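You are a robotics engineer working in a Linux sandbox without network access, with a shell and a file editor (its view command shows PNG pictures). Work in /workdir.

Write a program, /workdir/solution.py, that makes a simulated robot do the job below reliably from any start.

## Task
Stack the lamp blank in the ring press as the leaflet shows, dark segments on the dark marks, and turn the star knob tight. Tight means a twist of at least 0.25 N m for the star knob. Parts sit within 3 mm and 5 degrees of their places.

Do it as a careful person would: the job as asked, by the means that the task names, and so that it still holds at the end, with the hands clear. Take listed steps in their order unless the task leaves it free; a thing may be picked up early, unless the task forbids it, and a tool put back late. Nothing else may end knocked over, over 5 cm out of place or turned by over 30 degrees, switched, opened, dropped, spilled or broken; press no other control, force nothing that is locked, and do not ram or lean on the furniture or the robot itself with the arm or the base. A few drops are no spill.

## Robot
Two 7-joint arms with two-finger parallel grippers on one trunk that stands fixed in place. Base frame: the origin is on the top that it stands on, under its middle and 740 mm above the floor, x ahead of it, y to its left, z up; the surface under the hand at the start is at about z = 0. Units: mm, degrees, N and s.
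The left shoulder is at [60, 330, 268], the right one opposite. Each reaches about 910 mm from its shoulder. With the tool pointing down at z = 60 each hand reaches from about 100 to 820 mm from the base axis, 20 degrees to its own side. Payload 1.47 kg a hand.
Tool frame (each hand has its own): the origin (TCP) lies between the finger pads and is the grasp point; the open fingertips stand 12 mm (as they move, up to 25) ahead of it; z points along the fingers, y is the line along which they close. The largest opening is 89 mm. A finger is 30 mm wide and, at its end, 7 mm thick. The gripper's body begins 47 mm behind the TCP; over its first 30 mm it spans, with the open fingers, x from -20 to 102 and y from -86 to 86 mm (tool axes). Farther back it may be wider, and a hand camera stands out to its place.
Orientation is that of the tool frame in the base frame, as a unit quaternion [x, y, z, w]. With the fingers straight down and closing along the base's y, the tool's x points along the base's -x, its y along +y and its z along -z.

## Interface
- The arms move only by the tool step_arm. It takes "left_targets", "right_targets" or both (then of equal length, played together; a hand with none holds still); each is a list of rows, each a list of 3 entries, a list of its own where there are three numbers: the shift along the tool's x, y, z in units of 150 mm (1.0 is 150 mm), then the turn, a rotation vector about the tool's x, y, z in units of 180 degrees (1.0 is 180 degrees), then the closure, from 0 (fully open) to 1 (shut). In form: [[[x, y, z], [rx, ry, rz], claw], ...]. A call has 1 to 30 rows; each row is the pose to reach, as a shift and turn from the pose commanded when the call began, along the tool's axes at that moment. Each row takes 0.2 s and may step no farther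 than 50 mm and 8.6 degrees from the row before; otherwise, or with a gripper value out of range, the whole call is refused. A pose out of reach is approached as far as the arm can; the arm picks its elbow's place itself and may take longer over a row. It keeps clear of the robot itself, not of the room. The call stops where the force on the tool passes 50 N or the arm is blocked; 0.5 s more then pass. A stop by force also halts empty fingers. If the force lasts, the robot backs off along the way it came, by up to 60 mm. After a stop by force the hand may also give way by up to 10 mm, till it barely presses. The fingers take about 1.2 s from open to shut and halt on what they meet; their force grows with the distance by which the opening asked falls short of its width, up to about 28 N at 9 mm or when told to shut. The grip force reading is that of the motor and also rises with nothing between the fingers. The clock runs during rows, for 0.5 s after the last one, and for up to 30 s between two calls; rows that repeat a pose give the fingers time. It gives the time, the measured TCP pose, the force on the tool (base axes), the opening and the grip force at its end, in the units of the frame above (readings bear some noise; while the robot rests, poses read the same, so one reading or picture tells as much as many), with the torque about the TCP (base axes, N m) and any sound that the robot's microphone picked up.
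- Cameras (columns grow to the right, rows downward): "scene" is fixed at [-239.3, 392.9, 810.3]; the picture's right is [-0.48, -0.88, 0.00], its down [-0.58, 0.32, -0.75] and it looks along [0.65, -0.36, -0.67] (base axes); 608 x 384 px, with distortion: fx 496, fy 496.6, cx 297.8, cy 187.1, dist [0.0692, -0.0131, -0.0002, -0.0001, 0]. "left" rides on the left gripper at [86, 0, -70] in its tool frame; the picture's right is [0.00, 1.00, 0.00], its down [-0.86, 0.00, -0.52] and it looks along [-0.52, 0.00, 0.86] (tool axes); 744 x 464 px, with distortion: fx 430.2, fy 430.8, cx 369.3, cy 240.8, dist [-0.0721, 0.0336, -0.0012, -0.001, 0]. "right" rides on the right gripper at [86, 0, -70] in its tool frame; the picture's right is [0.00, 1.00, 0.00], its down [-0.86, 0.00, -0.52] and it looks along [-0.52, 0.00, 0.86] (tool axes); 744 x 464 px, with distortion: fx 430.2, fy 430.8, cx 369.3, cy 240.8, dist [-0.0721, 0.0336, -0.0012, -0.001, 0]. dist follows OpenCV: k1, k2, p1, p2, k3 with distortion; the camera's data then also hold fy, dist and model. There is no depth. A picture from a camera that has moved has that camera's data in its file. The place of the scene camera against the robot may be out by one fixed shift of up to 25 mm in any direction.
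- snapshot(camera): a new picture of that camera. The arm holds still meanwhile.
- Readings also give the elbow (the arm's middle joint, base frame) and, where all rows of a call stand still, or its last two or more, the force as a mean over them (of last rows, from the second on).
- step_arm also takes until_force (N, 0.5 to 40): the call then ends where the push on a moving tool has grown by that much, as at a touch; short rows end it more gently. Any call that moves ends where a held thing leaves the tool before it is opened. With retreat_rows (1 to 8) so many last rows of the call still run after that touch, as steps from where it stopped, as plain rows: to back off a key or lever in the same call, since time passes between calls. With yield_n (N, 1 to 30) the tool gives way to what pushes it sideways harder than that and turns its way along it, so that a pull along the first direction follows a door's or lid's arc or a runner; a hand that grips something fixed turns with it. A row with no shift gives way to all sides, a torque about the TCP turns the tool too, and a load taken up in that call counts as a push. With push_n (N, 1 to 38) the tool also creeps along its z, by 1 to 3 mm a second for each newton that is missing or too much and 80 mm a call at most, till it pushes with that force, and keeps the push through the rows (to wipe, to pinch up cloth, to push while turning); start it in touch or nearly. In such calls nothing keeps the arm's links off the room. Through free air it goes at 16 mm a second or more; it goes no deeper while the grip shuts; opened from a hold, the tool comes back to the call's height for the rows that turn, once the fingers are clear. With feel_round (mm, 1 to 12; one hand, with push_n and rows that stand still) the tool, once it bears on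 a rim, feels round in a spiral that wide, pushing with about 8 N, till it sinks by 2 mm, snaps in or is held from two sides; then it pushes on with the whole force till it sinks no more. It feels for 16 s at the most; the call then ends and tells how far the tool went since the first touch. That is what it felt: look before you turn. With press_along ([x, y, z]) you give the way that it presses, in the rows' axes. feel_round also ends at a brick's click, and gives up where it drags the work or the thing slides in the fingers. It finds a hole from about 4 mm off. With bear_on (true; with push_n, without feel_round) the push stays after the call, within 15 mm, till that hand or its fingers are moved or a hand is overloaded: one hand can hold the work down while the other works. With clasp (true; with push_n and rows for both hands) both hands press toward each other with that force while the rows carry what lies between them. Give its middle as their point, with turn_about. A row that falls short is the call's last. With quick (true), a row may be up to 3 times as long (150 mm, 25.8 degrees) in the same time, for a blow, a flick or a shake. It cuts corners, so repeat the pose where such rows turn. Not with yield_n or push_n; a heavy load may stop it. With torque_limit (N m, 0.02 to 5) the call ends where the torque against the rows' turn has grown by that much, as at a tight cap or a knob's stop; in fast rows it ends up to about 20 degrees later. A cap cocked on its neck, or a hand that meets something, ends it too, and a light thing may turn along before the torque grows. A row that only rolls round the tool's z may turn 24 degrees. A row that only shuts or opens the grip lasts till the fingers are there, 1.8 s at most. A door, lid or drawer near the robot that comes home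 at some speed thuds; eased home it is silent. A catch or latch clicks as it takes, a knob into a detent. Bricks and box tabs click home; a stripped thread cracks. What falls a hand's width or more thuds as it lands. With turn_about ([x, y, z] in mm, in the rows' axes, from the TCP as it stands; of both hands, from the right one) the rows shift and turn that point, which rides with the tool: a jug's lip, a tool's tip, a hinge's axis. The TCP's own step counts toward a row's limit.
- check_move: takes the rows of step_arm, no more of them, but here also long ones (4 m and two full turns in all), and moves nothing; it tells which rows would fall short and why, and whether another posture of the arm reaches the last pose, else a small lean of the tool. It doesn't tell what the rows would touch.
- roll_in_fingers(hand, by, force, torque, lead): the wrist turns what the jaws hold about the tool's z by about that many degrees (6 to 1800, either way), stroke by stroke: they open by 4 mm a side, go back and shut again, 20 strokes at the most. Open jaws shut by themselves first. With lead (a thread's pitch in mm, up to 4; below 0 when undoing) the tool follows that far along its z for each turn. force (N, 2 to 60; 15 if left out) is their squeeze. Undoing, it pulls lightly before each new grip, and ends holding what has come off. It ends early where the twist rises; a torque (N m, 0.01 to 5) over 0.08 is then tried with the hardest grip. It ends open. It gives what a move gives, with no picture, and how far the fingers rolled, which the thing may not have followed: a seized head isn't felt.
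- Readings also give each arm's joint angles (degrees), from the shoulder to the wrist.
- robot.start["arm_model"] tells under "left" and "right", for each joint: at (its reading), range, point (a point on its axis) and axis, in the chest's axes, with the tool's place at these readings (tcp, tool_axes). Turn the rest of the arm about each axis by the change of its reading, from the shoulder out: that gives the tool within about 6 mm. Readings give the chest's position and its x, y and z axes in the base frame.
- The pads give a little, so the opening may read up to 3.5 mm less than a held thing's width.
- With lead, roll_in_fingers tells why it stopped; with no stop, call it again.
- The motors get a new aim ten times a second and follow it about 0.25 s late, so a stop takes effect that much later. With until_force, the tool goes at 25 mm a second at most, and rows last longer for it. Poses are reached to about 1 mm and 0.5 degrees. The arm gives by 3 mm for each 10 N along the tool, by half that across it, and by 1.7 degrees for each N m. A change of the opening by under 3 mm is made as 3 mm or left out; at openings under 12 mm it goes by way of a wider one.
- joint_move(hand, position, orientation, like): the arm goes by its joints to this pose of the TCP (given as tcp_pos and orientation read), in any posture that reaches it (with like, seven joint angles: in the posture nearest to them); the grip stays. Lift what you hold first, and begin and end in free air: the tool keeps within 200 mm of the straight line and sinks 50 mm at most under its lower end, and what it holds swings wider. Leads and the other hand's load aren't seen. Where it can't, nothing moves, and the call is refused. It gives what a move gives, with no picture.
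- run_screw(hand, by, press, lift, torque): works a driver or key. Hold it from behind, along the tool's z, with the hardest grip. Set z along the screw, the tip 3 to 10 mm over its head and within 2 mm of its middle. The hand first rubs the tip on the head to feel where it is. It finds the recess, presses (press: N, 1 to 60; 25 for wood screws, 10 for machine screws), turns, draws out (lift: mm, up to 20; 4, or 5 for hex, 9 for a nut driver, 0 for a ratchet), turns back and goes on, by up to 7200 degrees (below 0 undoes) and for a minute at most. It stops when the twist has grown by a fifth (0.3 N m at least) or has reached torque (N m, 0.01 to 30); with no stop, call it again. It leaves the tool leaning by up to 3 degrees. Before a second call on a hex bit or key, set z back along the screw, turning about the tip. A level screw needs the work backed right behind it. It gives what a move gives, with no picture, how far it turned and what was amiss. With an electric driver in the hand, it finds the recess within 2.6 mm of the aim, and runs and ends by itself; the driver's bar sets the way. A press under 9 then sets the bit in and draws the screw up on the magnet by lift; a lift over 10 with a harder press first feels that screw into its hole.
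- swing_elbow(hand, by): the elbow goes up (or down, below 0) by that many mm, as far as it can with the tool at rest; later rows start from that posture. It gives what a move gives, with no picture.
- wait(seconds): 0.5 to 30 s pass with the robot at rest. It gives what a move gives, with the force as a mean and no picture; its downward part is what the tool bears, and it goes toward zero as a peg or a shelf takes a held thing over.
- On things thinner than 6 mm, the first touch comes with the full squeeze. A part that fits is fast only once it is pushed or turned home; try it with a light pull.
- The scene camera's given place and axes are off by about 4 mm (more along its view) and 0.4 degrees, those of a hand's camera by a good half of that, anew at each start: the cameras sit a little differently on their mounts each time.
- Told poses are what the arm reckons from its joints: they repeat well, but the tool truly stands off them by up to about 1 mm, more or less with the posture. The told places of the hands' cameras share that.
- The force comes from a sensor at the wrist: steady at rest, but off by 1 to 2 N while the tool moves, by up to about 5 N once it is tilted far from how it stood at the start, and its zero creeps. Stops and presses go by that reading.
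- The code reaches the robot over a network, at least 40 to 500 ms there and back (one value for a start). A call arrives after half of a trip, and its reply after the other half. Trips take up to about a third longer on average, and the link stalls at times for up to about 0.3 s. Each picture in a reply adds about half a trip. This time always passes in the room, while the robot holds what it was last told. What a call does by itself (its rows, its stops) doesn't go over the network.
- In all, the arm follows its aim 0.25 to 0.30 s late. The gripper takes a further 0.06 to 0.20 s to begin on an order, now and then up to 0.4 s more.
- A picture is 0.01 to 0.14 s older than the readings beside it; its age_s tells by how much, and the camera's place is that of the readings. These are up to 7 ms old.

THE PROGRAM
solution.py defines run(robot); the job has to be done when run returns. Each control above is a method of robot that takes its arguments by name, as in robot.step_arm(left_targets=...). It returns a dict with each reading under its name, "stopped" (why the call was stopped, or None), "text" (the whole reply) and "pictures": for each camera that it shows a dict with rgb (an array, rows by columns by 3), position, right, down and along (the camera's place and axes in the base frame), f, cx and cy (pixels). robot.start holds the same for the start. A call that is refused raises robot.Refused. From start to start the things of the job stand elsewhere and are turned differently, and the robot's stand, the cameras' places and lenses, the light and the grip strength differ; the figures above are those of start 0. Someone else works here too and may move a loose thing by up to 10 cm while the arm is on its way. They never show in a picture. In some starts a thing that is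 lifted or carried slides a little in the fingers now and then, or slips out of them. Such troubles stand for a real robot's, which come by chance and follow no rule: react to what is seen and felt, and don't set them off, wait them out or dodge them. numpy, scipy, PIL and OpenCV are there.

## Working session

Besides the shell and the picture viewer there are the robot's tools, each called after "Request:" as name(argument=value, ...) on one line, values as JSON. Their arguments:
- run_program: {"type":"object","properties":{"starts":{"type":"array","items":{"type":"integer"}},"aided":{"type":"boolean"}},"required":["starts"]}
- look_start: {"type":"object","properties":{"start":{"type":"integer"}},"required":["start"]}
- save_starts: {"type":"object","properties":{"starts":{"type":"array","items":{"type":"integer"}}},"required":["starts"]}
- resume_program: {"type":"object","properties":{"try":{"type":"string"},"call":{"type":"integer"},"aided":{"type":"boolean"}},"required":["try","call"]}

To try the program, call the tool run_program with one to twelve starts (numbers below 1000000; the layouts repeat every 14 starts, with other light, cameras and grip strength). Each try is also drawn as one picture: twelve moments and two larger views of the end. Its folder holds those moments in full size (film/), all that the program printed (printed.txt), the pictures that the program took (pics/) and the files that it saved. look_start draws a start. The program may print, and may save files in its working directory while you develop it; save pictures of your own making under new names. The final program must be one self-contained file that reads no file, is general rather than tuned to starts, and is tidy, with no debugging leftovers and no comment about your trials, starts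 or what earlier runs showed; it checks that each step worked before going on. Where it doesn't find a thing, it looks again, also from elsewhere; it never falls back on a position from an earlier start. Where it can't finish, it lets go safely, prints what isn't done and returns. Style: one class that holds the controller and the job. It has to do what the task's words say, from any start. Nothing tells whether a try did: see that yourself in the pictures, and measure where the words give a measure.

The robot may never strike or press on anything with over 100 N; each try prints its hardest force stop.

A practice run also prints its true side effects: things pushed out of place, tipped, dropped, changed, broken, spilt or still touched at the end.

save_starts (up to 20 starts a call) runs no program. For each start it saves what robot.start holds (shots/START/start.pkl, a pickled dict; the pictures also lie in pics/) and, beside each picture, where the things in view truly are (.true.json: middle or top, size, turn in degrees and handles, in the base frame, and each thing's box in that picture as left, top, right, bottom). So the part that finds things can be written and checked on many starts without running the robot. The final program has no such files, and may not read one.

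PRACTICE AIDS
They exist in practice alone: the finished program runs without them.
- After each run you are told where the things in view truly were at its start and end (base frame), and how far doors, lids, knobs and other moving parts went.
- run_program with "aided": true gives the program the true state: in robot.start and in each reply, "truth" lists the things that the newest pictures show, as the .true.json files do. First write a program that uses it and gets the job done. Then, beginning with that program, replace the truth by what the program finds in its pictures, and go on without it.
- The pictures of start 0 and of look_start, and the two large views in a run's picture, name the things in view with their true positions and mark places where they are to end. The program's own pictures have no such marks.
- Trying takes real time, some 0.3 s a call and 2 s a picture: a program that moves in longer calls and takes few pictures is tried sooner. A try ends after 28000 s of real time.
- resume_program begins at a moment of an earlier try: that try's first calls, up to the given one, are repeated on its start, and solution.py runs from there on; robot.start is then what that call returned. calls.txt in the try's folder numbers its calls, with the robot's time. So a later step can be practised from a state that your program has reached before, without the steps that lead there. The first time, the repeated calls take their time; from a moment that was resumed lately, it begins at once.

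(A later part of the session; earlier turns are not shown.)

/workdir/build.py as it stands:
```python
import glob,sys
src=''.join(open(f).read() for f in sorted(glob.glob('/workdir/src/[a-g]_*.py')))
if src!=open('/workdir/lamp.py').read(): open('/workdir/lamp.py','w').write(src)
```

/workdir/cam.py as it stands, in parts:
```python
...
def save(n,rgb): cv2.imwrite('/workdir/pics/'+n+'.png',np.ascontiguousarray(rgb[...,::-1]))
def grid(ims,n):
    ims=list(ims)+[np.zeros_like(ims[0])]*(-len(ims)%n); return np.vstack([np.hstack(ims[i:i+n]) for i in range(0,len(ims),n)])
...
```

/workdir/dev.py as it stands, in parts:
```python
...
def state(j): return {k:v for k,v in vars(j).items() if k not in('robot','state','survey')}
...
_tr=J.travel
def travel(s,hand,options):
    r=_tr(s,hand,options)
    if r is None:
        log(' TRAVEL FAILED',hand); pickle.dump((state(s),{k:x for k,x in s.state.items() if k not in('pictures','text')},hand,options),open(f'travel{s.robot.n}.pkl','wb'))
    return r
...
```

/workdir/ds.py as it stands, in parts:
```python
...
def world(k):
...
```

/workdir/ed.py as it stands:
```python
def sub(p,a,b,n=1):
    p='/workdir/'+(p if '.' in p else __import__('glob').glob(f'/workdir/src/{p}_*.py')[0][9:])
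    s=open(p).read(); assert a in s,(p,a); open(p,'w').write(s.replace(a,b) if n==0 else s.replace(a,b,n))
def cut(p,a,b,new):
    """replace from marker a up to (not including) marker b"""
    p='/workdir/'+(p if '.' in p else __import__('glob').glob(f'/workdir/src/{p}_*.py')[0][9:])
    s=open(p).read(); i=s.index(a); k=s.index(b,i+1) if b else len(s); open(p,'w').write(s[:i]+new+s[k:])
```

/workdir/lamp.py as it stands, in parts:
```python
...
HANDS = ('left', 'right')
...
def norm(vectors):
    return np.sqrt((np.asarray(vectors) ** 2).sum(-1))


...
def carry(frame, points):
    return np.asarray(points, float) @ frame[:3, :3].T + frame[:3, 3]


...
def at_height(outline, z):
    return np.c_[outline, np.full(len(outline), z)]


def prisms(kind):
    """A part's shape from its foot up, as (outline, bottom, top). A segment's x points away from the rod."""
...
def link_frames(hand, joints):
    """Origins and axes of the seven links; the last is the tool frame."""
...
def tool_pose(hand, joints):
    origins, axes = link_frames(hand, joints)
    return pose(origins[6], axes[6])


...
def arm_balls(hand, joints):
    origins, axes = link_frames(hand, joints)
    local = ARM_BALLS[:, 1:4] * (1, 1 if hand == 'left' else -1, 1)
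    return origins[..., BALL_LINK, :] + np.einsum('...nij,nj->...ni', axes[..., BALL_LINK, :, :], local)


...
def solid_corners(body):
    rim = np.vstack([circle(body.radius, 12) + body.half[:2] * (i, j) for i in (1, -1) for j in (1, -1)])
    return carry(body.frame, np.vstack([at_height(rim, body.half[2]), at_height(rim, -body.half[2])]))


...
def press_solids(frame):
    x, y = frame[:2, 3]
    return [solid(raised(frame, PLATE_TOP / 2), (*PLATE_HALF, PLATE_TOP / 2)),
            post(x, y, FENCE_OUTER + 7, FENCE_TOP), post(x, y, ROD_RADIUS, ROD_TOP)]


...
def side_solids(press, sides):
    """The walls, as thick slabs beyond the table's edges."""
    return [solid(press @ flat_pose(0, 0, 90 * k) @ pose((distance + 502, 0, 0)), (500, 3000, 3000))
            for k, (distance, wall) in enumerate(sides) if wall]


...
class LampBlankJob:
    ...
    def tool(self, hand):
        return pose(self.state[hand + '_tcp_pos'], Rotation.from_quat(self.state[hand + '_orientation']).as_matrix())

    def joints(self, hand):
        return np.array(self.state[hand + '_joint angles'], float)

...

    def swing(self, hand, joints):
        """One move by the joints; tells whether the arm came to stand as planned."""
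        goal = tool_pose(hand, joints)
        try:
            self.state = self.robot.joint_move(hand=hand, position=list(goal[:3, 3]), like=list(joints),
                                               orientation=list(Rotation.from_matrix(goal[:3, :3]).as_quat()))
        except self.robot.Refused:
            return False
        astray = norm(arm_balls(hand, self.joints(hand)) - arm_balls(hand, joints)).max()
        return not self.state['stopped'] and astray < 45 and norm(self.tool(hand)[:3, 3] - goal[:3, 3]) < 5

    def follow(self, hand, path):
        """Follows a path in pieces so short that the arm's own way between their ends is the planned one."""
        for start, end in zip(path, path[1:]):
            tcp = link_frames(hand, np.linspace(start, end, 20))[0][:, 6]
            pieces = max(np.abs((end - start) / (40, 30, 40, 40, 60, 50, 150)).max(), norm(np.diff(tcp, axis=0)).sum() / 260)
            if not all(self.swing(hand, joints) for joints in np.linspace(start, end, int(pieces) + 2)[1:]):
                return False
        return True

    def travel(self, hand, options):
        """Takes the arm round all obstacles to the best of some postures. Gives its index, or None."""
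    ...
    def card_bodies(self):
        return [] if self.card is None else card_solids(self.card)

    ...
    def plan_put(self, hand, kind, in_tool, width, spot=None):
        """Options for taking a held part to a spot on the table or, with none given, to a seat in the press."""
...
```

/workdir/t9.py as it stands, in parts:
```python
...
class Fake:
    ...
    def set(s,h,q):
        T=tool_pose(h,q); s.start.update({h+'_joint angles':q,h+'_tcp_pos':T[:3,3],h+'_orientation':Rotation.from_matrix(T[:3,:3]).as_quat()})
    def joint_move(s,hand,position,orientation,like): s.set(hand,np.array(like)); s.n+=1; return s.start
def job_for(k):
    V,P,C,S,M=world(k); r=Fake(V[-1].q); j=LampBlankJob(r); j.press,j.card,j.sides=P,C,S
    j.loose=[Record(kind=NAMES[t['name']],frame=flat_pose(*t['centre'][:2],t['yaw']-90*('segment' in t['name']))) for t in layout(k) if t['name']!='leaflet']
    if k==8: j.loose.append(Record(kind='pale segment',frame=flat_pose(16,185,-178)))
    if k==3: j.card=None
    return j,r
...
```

Request:
resume_program(try="024_start7", call=38, aided=true)

```text
start 7: the program ran to its end; ended at 81 s after 18 calls; force stops 0; side effects: lamp segment6 is still touched; picture: runs/025_start7/film.png
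truly, at the start (base frame, mm): dark segment middle [261.0, -73.0, 13.0], turned -93.0 degrees; pale segment middle [705.0, -105.0, 13.0], turned -110.0 degrees; dark segment middle [190.0, -182.0, 13.0], turned -33.0 degrees; pale segment middle [745.0, -336.0, 13.0], turned -76.0 degrees; dark segment middle [29.0, -227.0, 13.0], turned 7.0 degrees; pale segment middle [621.0, -79.0, 13.0], turned 111.0 degrees; dark segment middle [401.0, -313.0, 13.0], turned 147.0 degrees; pale segment middle [783.0, -83.0, 13.0], turned 76.0 degrees; shoulder disc middle [223.0, 141.0, 18.0], turned -91.0 degrees; large neck ring middle [623.0, 50.0, 10.0], turned -14.0 degrees; middle neck ring middle [380.0, 106.0, 10.0], turned 9.0 degrees; small neck ring middle [784.0, 66.0, 10.0], turned 29.0 degrees; thick washer middle [691.0, -227.0, 5.0], turned 2.0 degrees; star knob middle [135.0, 1.0, 15.0], turned 67.0 degrees; leaflet middle [614.0, 271.0, 133.0], turned 0.0 degrees
truly, at the end (base frame, mm): dark segment middle [380.0, -55.0, 31.0], turned -90.0 degrees; pale segment middle [705.0, -105.0, 13.0], turned -110.0 degrees; dark segment middle [190.0, -182.0, 13.0], turned -33.0 degrees; pale segment middle [745.0, -336.0, 13.0], turned -76.0 degrees; dark segment middle [29.0, -227.0, 13.0], turned 7.0 degrees; pale segment middle [621.0, -79.0, 13.0], turned 111.0 degrees; dark segment middle [518.0, 20.0, 106.0], turned 87.0 degrees; pale segment middle [783.0, -83.0, 13.0], turned 76.0 degrees; shoulder disc middle [223.0, 141.0, 18.0], turned -91.0 degrees; large neck ring middle [623.0, 50.0, 10.0], turned -14.0 degrees; middle neck ring middle [380.0, 106.0, 10.0], turned 9.0 degrees; small neck ring middle [784.0, 66.0, 10.0], turned 29.0 degrees;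 thick washer middle [691.0, -227.0, 5.0], turned 2.0 degrees; star knob middle [135.0, 1.0, 15.0], turned 67.0 degrees; leaflet middle [614.0, 271.0, 133.0], turned 0.0 degrees
expr>
    if not all(self.swing(hand, joints) for joints in np.linspace(start, end, int(pieces) + 2)[1:]):
               ~~~~~~~~~~^^^^^^^^^^^^^^
  File "<string>", line 11, in sw
RuntimeError: done

stack 1 real 62
```

```bash
cd /workdir && sed -n '/put_in/,$p' runs/025_start7/log.txt | cut -c1-330 | grep -v "^  File\|^    [a-z~^]" | head -40
```

```text
put_in() real52
  #48 t75 joint l  dq1 p[ 534.7 -288.9  198.5] F[ 1.9 -1.7  1.2] M[29. 25. -7.] op30.0 g27.8  
  #49 joint_move REFUSED it found no way there; nothing moved
     from [ 64.5  48.6 -31.4  81.8 -61.8 -24.7  64.9] to [  42.9   52.4  -35.9   72.1 -109.7  -66.9   78. ] p [530.7 -48.7 137.5] slack 7 idx911 sink0
every row is in reach
  #50 t76 joint l  dq4 p[ 539.8 -260.6  192.8] F[ 1.9 -1.4  0.7] M[ 22.  22. -12.] op30.0 g27.7  
f 0.2 True [ 57.8  48.1 -28.1  80.3 -72.7 -31.1  65.9]
  #51 t77 joint l  dq3 p[ 542.1 -222.4  180.9] F[ 1.9 -1.4  1.2] M[ 29.  24. -15.] op30.0 g28.0  
f 0.4 True [ 54.1  49.  -30.   78.7 -81.8 -40.   68.6]
  #52 t78 joint l  dq2 p[ 540.8 -173.8  165.3] F[ 1.8 -1.2  0.4] M[ 22.  22. -17.] op30.0 g28.0  
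f 0.6 True [ 50.1  50.2 -31.7  76.1 -91.9 -48.9  72.6]
  #53 t79 joint l  dq1 p[ 537.9 -114.7  150.1] F[ 2.  -0.8  0.4] M[ 15.  23. -18.] op30.0 g28.0  
f 0.8 True [  46.6   51.5  -34.2   73.9 -100.6  -58.3   75.3]
  #54 t80 joint l  dq1 p[530.9 -48.6 137.9] F[ 1.3 -1.2  0. ] M[ 17.  16. -12.] op30.0 g28.1  
f 1.0 True [  43.4   52.6  -37.1   72.5 -108.5  -67.5   77.4]
  #55 t81 joint l  dq0 p[521.2  23.7 132.4] F[ 0.8 -0.8 -0.8] M[ 7. 12. -8.] op30.0 g27.9  
f 1.2 True [  38.8   53.   -37.1   70.4 -119.1  -75.3   80.4]
Traceback (most recent call last):
RuntimeError: done

END stack 1 real 62s
```

```bash
cd /workdir && echo '{}' > conf.json && cat t9.py truth.py ds.py | head -150; ls *.pkl
```

```text
from ds import *
from truth import layout
from t7 import NAMES
import time,sys,types
class Fake:
    class Refused(Exception): pass
    def __init__(s,q):
        s.start={}; s.n=0
        for h in HANDS: s.set(h,np.array(q[h])); s.start[h+'_opening']=89
        s.start['stopped']=None
    def set(s,h,q):
        T=tool_pose(h,q); s.start.update({h+'_joint angles':q,h+'_tcp_pos':T[:3,3],h+'_orientation':Rotation.from_matrix(T[:3,:3]).as_quat()})
    def joint_move(s,hand,position,orientation,like): s.set(hand,np.array(like)); s.n+=1; return s.start
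def job_for(k):
    V,P,C,S,M=world(k); r=Fake(V[-1].q); j=LampBlankJob(r); j.press,j.card,j.sides=P,C,S
    j.loose=[Record(kind=NAMES[t['name']],frame=flat_pose(*t['centre'][:2],t['yaw']-90*('segment' in t['name']))) for t in layout(k) if t['name']!='leaflet']
    if k==8: j.loose.append(Record(kind='pale segment',frame=flat_pose(16,185,-178)))
    if k==3: j.card=None
    return j,r
if __name__=='__main__':
  for k in map(int,sys.argv[1:]):
    j,r=job_for(k); t0=time.time(); out=[]
    while len(j.stack)<14:
        kind=ORDER[len(j.stack)]; parts=[p for p in j.loose if p.kind==kind]
        if not parts: out.append('none '+kind); break
        t=time.time(); plan=j.plan_transfer(parts); t=time.time()-t; n0=r.n
        if plan is None:
            out.append(f'FAIL {kind} {[p.frame[:2,3] for p in parts]} {t:.0f}s'); j.loose.remove(parts[0]); j.stack.append(Record(kind=kind,frame=j.seats(kind)[0])); continue
        h=plan.hand; r.start[h+'_opening']=plan.grip.width+plan.play
        a=j.travel(h,plan); j.loose=[p for p in j.loose if p is not plan.part]
        j.held=Record(hand=h,kind=kind,frame=inverse(plan.grip.tool)); r.start[h+'_opening']=plan.grip.width
        put=j.plan_put(h,kind,j.held.frame,plan.grip.width,plan.spot); b=j.travel(h,put); j.held=None
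        out.append(f"{kind[:2]}{'' if plan.spot is None else '*'}:{h[0]}{plan.grip.lean}/{plan.grip.width:.0f}/{plan.play} c{plan.total:.0f} m{r.n-n0}"+(' NOPATH' if a is None or b is None else '')+(f' {t:.0f}s' if t>4 else ''))
        part=Record(kind=kind,frame=put.places[put.index[b or 0]])
        (j.stack if plan.spot is None else j.loose).append(part)
        if len(out)>30: break
    print(k,f'{time.time()-t0:.0f}s',r.n,' | '.join(out),flush=True)
from lay import things
import os,numpy as np
def layout(k):
    out=[]
    for s in sorted(map(int,[x for x in os.listdir('/workdir/shots')])):
        if s%14!=k: continue
        for t in things(s):
            if not any(o['name']==t['name'] and np.linalg.norm(np.subtract(o['centre'],t['centre']))<8 for o in out): out.append(t)
    return out
if __name__=='__main__':
  for k in range(14):
    T=layout(k); print(k,len(T),end=': ')
    for t in T:
        if t['name']=='leaflet': continue
        x,y,z=t['centre']; dl=np.hypot(x-60,y-330); dr=np.hypot(x-60,y+330)
        if min(dl,dr)>690 or min(dl,dr)<230 or np.hypot(x,y)<170 or x<60: print(f"{t['name'][:5]}({x:.0f},{y:.0f}) L{dl:.0f} R{dr:.0f}",end='; ')
    print()
import pickle,glob,numpy as np,cv2
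import build
from lamp import *
from cam import save,grid
np.set_printoptions(precision=2,suppress=True,linewidth=180)
def raw(k):
    for p in glob.glob('/workdir/runs/00[78]_start*/views.pkl'):
        s=int(p.split('start')[1].split('/')[0])
        if s%14==k: return pickle.load(open(p,'rb'))
def views(k):
    V=[]
    for r in raw(k):
        v=make_view(r['pic'],r['hand'],pose(r['pose'][0],Rotation.from_quat(r['pose'][1]).as_matrix())); v.op=r['op'][r['hand']]; hide_robot(v,r['q'],{h:tool_pose(h,r['q'][h]) for h in HANDS},r['op']); v.q=r['q']; V.append(v)
    for h in HANDS:
        g=table_grey([v for v in V if v.hand==h])
        for v in V:
            if v.hand==h: v.rgb/=g; v.grey=g
    return V
def show(v,mask=None):
    im=np.clip(v.rgb*130,0,255).astype(np.uint8)
    m=v.clear if mask is None else mask
    cv2.drawContours(im,cv2.findContours(m,cv2.RETR_LIST,cv2.CHAIN_APPROX_NONE)[0],-1,(0,255,0),1)
    return im
def calibrated(k):
    V=views(k); P=find_press(V); M={h:np.zeros(6) for h in HANDS}
    masks=[mask_without(v,press_solids(P)[2:]) for v in V]
    P,M=fit_mounts(V,masks,P,V[0].op)
    return V,raised(P,-P[2,3])
import os
def world(k):
    f=f'/tmp/world{k}.pkl'
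    if not os.path.exists(f):
        V,P=calibrated(k); masks=[mask_without(v,press_solids(P)) for v in V]; C=find_card(V,masks)
        masks=[mask_without(v,press_solids(P)+card_solids(C),6) for v in V]; S=find_table(V,masks,P)
        pickle.dump((P,C,S),open(f,'wb'))
    V,_=calibrated(k); P,C,S=pickle.load(open(f,'rb'))
    return V,P,C,S,[mask_without(v,press_solids(P)+card_solids(C),3) for v in V]ls: cannot access '*.pkl': No such file or directory
```

```bash
cd /workdir && cat > maps.py <<'EOF'
from t9 import *
def draw(j,k,s=0.26,size=(400,400),org=(330,0)):
    im=np.full((size[1],size[0],3),235,np.uint8)
    def px(p): p=np.asarray(p)[...,:2]-org; return np.round(np.stack([size[0]/2-p[...,1]*s,size[1]/2-p[...,0]*s],-1)).astype(np.int32)
    def body(b,c): cv2.fillConvexPoly(im,cv2.convexHull(px(solid_corners(b))),c)
    for b in side_solids(j.press,j.sides): body(b,(150,120,80))
    d=[x[0] for x in j.sides]; cv2.polylines(im,[px(carry(j.press,[(d[0],d[1],0),(-d[2],d[1],0),(-d[2],-d[3],0),(d[0],-d[3],0)]))],True,(0,0,0))
    for b in j.card_bodies(): body(b,(255,255,180))
    for b in press_solids(j.press)[:1]: body(b,(220,190,120))
    for b in TRUNK[:3]+PEDESTALS['left']+PEDESTALS['right']: body(b,(120,120,160))
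    for p in j.loose:
        o=prisms(p.kind)[0 if p.kind!='star knob' else 1][0]; cv2.fillPoly(im,[px(carry(p.frame,at_height(o,0)))],{'dark':(70,40,20),'pale':(200,170,60),'star':(0,0,0),'wash':(100,100,100)}.get(p.kind[:4],(200,60,40)))
    cv2.putText(im,str(k),(5,22),0,.8,(255,0,0),2); return im
if __name__=='__main__':
    ims=[]
    for k in map(int,sys.argv[1:]):
        j,r=job_for(k)
        if k==3: j.card=world(3)[2]
        ims.append(draw(j,k))
    save('a',grid(ims,4))
EOF
python3 maps.py 1 2 3 6 8 9 10 11 13 12 5 7
```

```text
(no output)
```

View /workdir/pics/a.png

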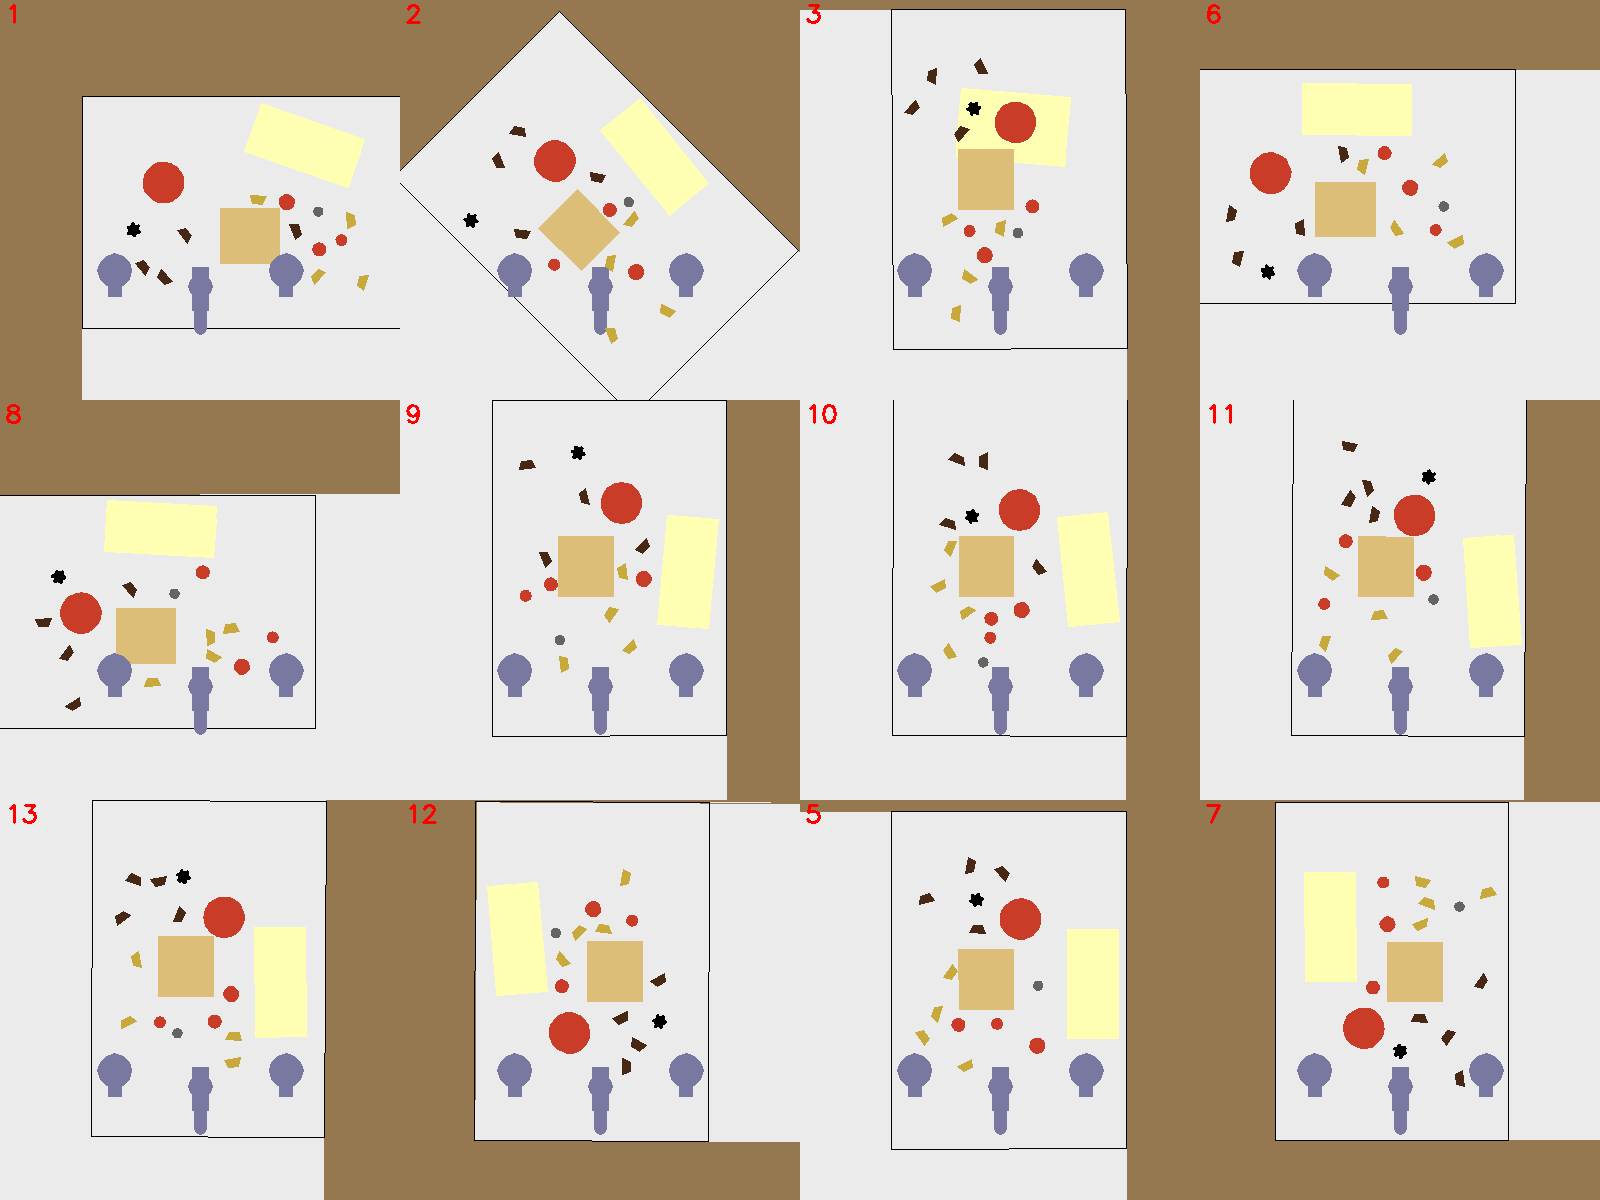

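```bash
cd /workdir && python3 - <<'EOF'
from ed import *
cut('f','    def follow','    def travel','''    def follow(self, hand, path):
        """Follows a path in pieces so short that the arm's own way between their ends is the planned one."""
        for start, end in zip(path, path[1:]):
            tcp = link_frames(hand, np.linspace(start, end, 20))[0][:, 6]
            pieces = max(np.abs((end - start) / (40, 30, 40, 40, 60, 50, 150)).max(), norm(np.diff(tcp, axis=0)).sum() / 260)
            if not all(self.swing(hand, joints) for joints in np.linspace(start, end, int(pieces) + 2)[1:]):
                return False
        return True

''')
cut('f','    def swing','    def follow','''    def swing(self, hand, joints, splits=3):
        """One move by the joints, made in halves if it is refused; tells whether the arm came to stand as planned."""
        goal = tool_pose(hand, joints)
        try:
            self.state = self.robot.joint_move(hand=hand, position=list(goal[:3, 3]), like=list(joints),
                                               orientation=list(Rotation.from_matrix(goal[:3, :3]).as_quat()))
        except self.robot.Refused:
            halfway = (self.joints(hand) + joints) / 2
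            return splits > 0 and self.swing(hand, halfway, splits - 1) and self.swing(hand, joints, splits - 1)
        astray = norm(arm_balls(hand, self.joints(hand)) - arm_balls(hand, joints)).max()
        return not self.state['stopped'] and astray < 45 and norm(self.tool(hand)[:3, 3] - goal[:3, 3]) < 5

''')
sub('t9.py',"def joint_move(s,hand,position,orientation,like): s.set(hand,np.array(like)); s.n+=1; return s.start","def joint_move(s,hand,position,orientation,like): s.set(hand,np.array(like)); s.n+=1; s.top[hand]=max(s.top[hand],position[2]); return s.start")
sub('t9.py',"s.start={}; s.n=0","s.start={}; s.n=0; s.top={h:0 for h in HANDS}")
sub('t9.py',"put=j.plan_put(h,kind,j.held.frame,plan.grip.width,plan.spot);","r.top[h]=0; put=j.plan_put(h,kind,j.held.frame,plan.grip.width,plan.spot);")
sub('t9.py',""" m{r.n-n0}"+""",""" m{r.n-n0}"+(f' Z{r.top[h]:.0f}' if r.top[h]>300 else '')+""")
EOF
python3 build.py; (python3 t9.py 0 1 2 3 4 5 6 > /tmp/a1 2>&1 & python3 t9.py 7 8 9 10 11 12 13 > /tmp/a2 2>&1; wait); cat /tmp/a1 /tmp/a2
```

```text
0 24s 119 da:r36/30/18 c47 m6 | da:l36/30/18 c54 m8 | da*:l38/62/18 c53 m4 | da:l36/30/18 c61 m8 | da*:l38/57/18 c76 m9 | da:l36/30/18 c55 m4 | pa:r36/30/18 c40 m12 | pa:r36/30/18 c26 m7 | pa:r36/30/18 c44 m3 | pa*:l38/57/18 c153 m14 | pa:l36/30/18 c53 m4 | sh:r41/53/18 c53 m9 | la:r41/58/18 c32 m3 | mi:r41/50/18 c57 m6 | sm:r41/42/18 c60 m6 | wa:l41/36/18 c68 m12 | st:l0/56/18 c115 m4
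1 24s 110 da:r36/30/18 c83 m10 | da:r36/30/18 c130 m10 | da*:r0/30/18 c225 m3 NOPATH | da:r36/30/18 c96 m5 | da*:l48/57/18 c162 m12 | da:r45/30/18 c99 m12 | pa:r36/30/18 c74 m6 | pa:r36/30/18 c93 m8 | pa*:r38/62/18 c134 m9 | pa:r36/30/18 c87 m5 | FAIL pale segment [array([ 332., -221.])] 0s | sh:r41/53/18 c95 m7 | la:r41/58/18 c41 m3 | mi:r41/50/18 c65 m4 | sm:r41/42/18 c53 m4 | wa:r41/36/18 c42 m4 | st:l0/56/18 c346 m8 NOPATH
2 25s 100 da:l36/30/18 c56 m4 | da:l36/30/18 c48 m4 | da:l36/30/18 c78 m9 | da:l36/30/18 c179 m7 Z338 | pa:l36/30/18 c60 m4 | pa:r36/30/18 c78 m16 | pa:l45/30/18 c252 m7 NOPATH | FAIL pale segment [array([ 92., -38.])] 1s | sh:r41/53/18 c61 m10 | la:r41/58/18 c108 m8 | mi:r41/50/18 c67 m6 | sm:l41/42/18 c131 m13 | wa:l41/36/18 c65 m4 | st:l0/56/18 c136 m8 Z340
3 20s 101 da:l36/30/18 c54 m5 | da:l36/30/18 c35 m6 | da:l36/30/18 c64 m9 Z305 | da:l45/30/18 c114 m7 | pa:r36/30/18 c39 m7 | pa:r36/30/18 c33 m5 | pa:l36/30/18 c91 m16 | pa:l36/30/18 c338 m7 | sh:r41/53/18 c42 m12 | la:r41/58/18 c48 m4 | mi:r41/50/18 c46 m5 | sm:r41/42/18 c39 m2 | wa:r41/36/18 c30 m4 | st:l0/56/18 c151 m12
4 21s 105 da:l36/30/18 c54 m9 | da:l36/30/18 c54 m4 | da:l36/30/18 c70 m6 | da*:l56/57/18 c181 m9 | da:l36/30/18 c62 m6 | pa:l36/30/18 c50 m5 | pa:r36/30/18 c55 m11 | pa:r36/30/18 c58 m6 | pa:l36/30/18 c116 m9 | sh:r41/53/18 c45 m9 | la:r41/58/18 c83 m10 | mi:r41/50/18 c31 m5 | sm:r41/42/18 c43 m4 | wa:r41/36/18 c45 m3 | st*:r38/56/18 c70 m6 | st:r0/56/18 c91 m3
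5 27s 116 da:r36/30/18 c57 m5 | da:r36/30/18 c56 m8 | da:l36/30/18 c82 m13 | da:l36/30/18 c107 m7 | pa:l36/30/18 c63 m6 | pa:l36/30/18 c59 m5 | pa:r36/30/18 c102 m14 | pa*:r38/57/18 c82 m9 | pa:l36/30/18 c158 m29 Z799 | sh:l41/53/18 c39 m4 | la:l41/58/18 c41 m4 | mi:l41/50/18 c45 m4 | sm:l41/42/18 c33 m2 | wa:l41/36/18 c32 m2 | st:l0/56/18 c106 m4
6 23s 87 da:r36/30/18 c49 m4 | da:l36/30/18 c65 m6 | da:l36/30/18 c85 m6 | da:l36/30/18 c60 m4 | pa:l36/30/18 c33 m3 | pa:r36/30/18 c38 m7 | pa:r36/30/18 c58 m4 | pa:l36/30/18 c199 m23 | sh:l41/53/18 c84 m5 | la:l41/58/18 c62 m4 | mi:l41/50/18 c60 m4 | sm:l41/42/18 c63 m5 | wa:l41/36/18 c64 m4 | st:l0/56/18 c186 m8 Z332
7 23s 117 da:l36/30/18 c49 m7 | da:l36/30/18 c47 m4 | da:r36/30/18 c87 m16 Z343 | da*:r38/57/18 c199 m11 | da:r36/30/18 c97 m6 | pa:l36/30/18 c55 m11 | pa:r36/30/18 c67 m10 | pa:r36/30/18 c54 m6 | pa:r36/30/18 c80 m7 | sh:r41/53/18 c62 m7 | la:r41/58/18 c39 m4 | mi:r41/50/18 c32 m4 | sm:r41/42/18 c63 m4 | wa:r41/36/18 c39 m4 | st*:l48/56/18 c86 m8 | st:r0/56/18 c107 m8
8 21s 105 da:r36/30/18 c56 m4 | da:l36/30/18 c99 m9 | da:l45/30/18 c122 m7 | da:l36/30/18 c163 m8 | pa:r36/30/18 c53 m10 | pa:r36/30/18 c83 m4 | pa*:l48/62/18 c97 m12 | pa:l45/30/18 c82 m7 | FAIL pale segment [array([ 16., 185.])] 0s | sh:l41/53/18 c94 m5 | la:r41/58/18 c107 m12 | mi:r41/50/18 c68 m4 | sm:r41/42/18 c80 m6 | wa:r41/36/18 c48 m2 | st:l0/56/18 c155 m15
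9 23s 116 da:r36/30/18 c35 m7 | da:r36/30/18 c31 m5 | da:r36/30/18 c52 m5 | da*:l38/57/18 c82 m6 | da:l36/30/18 c54 m11 Z301 | pa:l36/30/18 c25 m2 | pa:r36/30/18 c66 m13 | pa:l36/30/18 c70 m8 | pa:l36/30/18 c110 m8 | sh:r41/53/18 c46 m8 | la:r41/58/18 c56 m6 | mi:l41/50/18 c56 m9 | sm:l41/42/18 c54 m6 | wa:r41/36/18 c42 m22 | FAIL star knob [array([898.,  86.])] 0s
10 21s 93 da:l36/30/18 c48 m8 | da:l36/30/18 c29 m4 | da:l45/30/18 c91 m6 | da*:l38/62/18 c66 m10 | da:l36/30/18 c86 m5 | pa:r36/30/18 c49 m9 | pa:r36/30/18 c38 m3 | pa:r36/30/18 c72 m5 | pa:r45/30/18 c148 m11 | sh:r41/53/18 c49 m7 | la:r41/58/18 c44 m4 | mi:r41/50/18 c30 m2 | sm:r41/42/18 c56 m5 | wa:r41/36/18 c120 m6 | st:l0/56/18 c122 m8
11 23s 102 da:r36/30/18 c48 m7 | da:r36/30/18 c59 m4 | da:l36/30/18 c60 m10 | FAIL dark segment [array([921., 197.])] 0s | pa:l36/30/18 c36 m3 | pa:r36/30/18 c59 m9 | pa:l45/30/18 c86 m14 | pa:r36/30/9 c224 m11 | sh:r41/53/18 c31 m5 | la:r41/58/18 c62 m5 | mi:r41/50/18 c42 m4 | sm:r41/42/18 c37 m4 | wa:l41/36/18 c62 m9 | st*:r38/56/18 c60 m14 | st:r0/56/18 c89 m3
12 17s 83 da:r36/30/18 c47 m4 | da:l36/30/18 c49 m9 | da:l36/30/18 c65 m8 | da:l36/30/18 c135 m5 | pa:l36/30/18 c24 m7 | pa:r36/30/18 c64 m10 | pa:r36/30/18 c57 m4 | pa:l36/30/18 c58 m7 | sh:r41/53/18 c50 m9 | la:r41/58/18 c45 m4 | mi:r41/50/18 c34 m2 | sm:r41/42/18 c33 m2 | wa:r41/36/18 c43 m4 | st:l0/56/18 c108 m8
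13 22s 91 da:r36/30/18 c54 m4 | da:l36/30/18 c57 m9 | da:l36/30/18 c99 m7 | da:l36/30/18 c95 m7 | pa:l36/30/18 c48 m3 | pa:l36/30/18 c46 m4 | pa:l36/30/18 c48 m3 | pa*:l38/62/18 c82 m10 | pa:l36/30/18 c54 m3 | sh:r41/53/18 c55 m10 | la:r41/58/18 c51 m5 | mi:r41/50/18 c55 m4 | sm:r41/42/18 c47 m4 | wa:r41/36/18 c33 m4 | st*:r38/56/18 c59 m4 | st:l0/56/18 c98 m10
```

```bash
cd /workdir && ls && wc -l src/*.py lamp.py
```

```text
__pycache__
build.py
cam.py
carve.py
collect.py
conf.json
dev.py
devlib.py
ds.py
ed.py
ev.py
kin.py
lamp.py
lay.py
lk.py
maps.py
meas.py
ov.py
p1.py
p2.py
p3.py
pics
runs
s1.py
s2.py
s2a.py
s3.py
shots
solution.py
src
start0
t1.py
t10.py
t11.py
t12.py
t13.py
t14.py
t15.py
t2.py
t3.py
t4.py
t5.py
t6.py
t7.py
t8.py
t9.py
truth.py
   297 src/a_geo.py
   119 src/b_vis.py
   158 src/c_fit.py
   309 src/d_find.py
   168 src/e_plan.py
   302 src/f_job.py
   390 src/g_work.py
  1743 lamp.py
  3486 total
```

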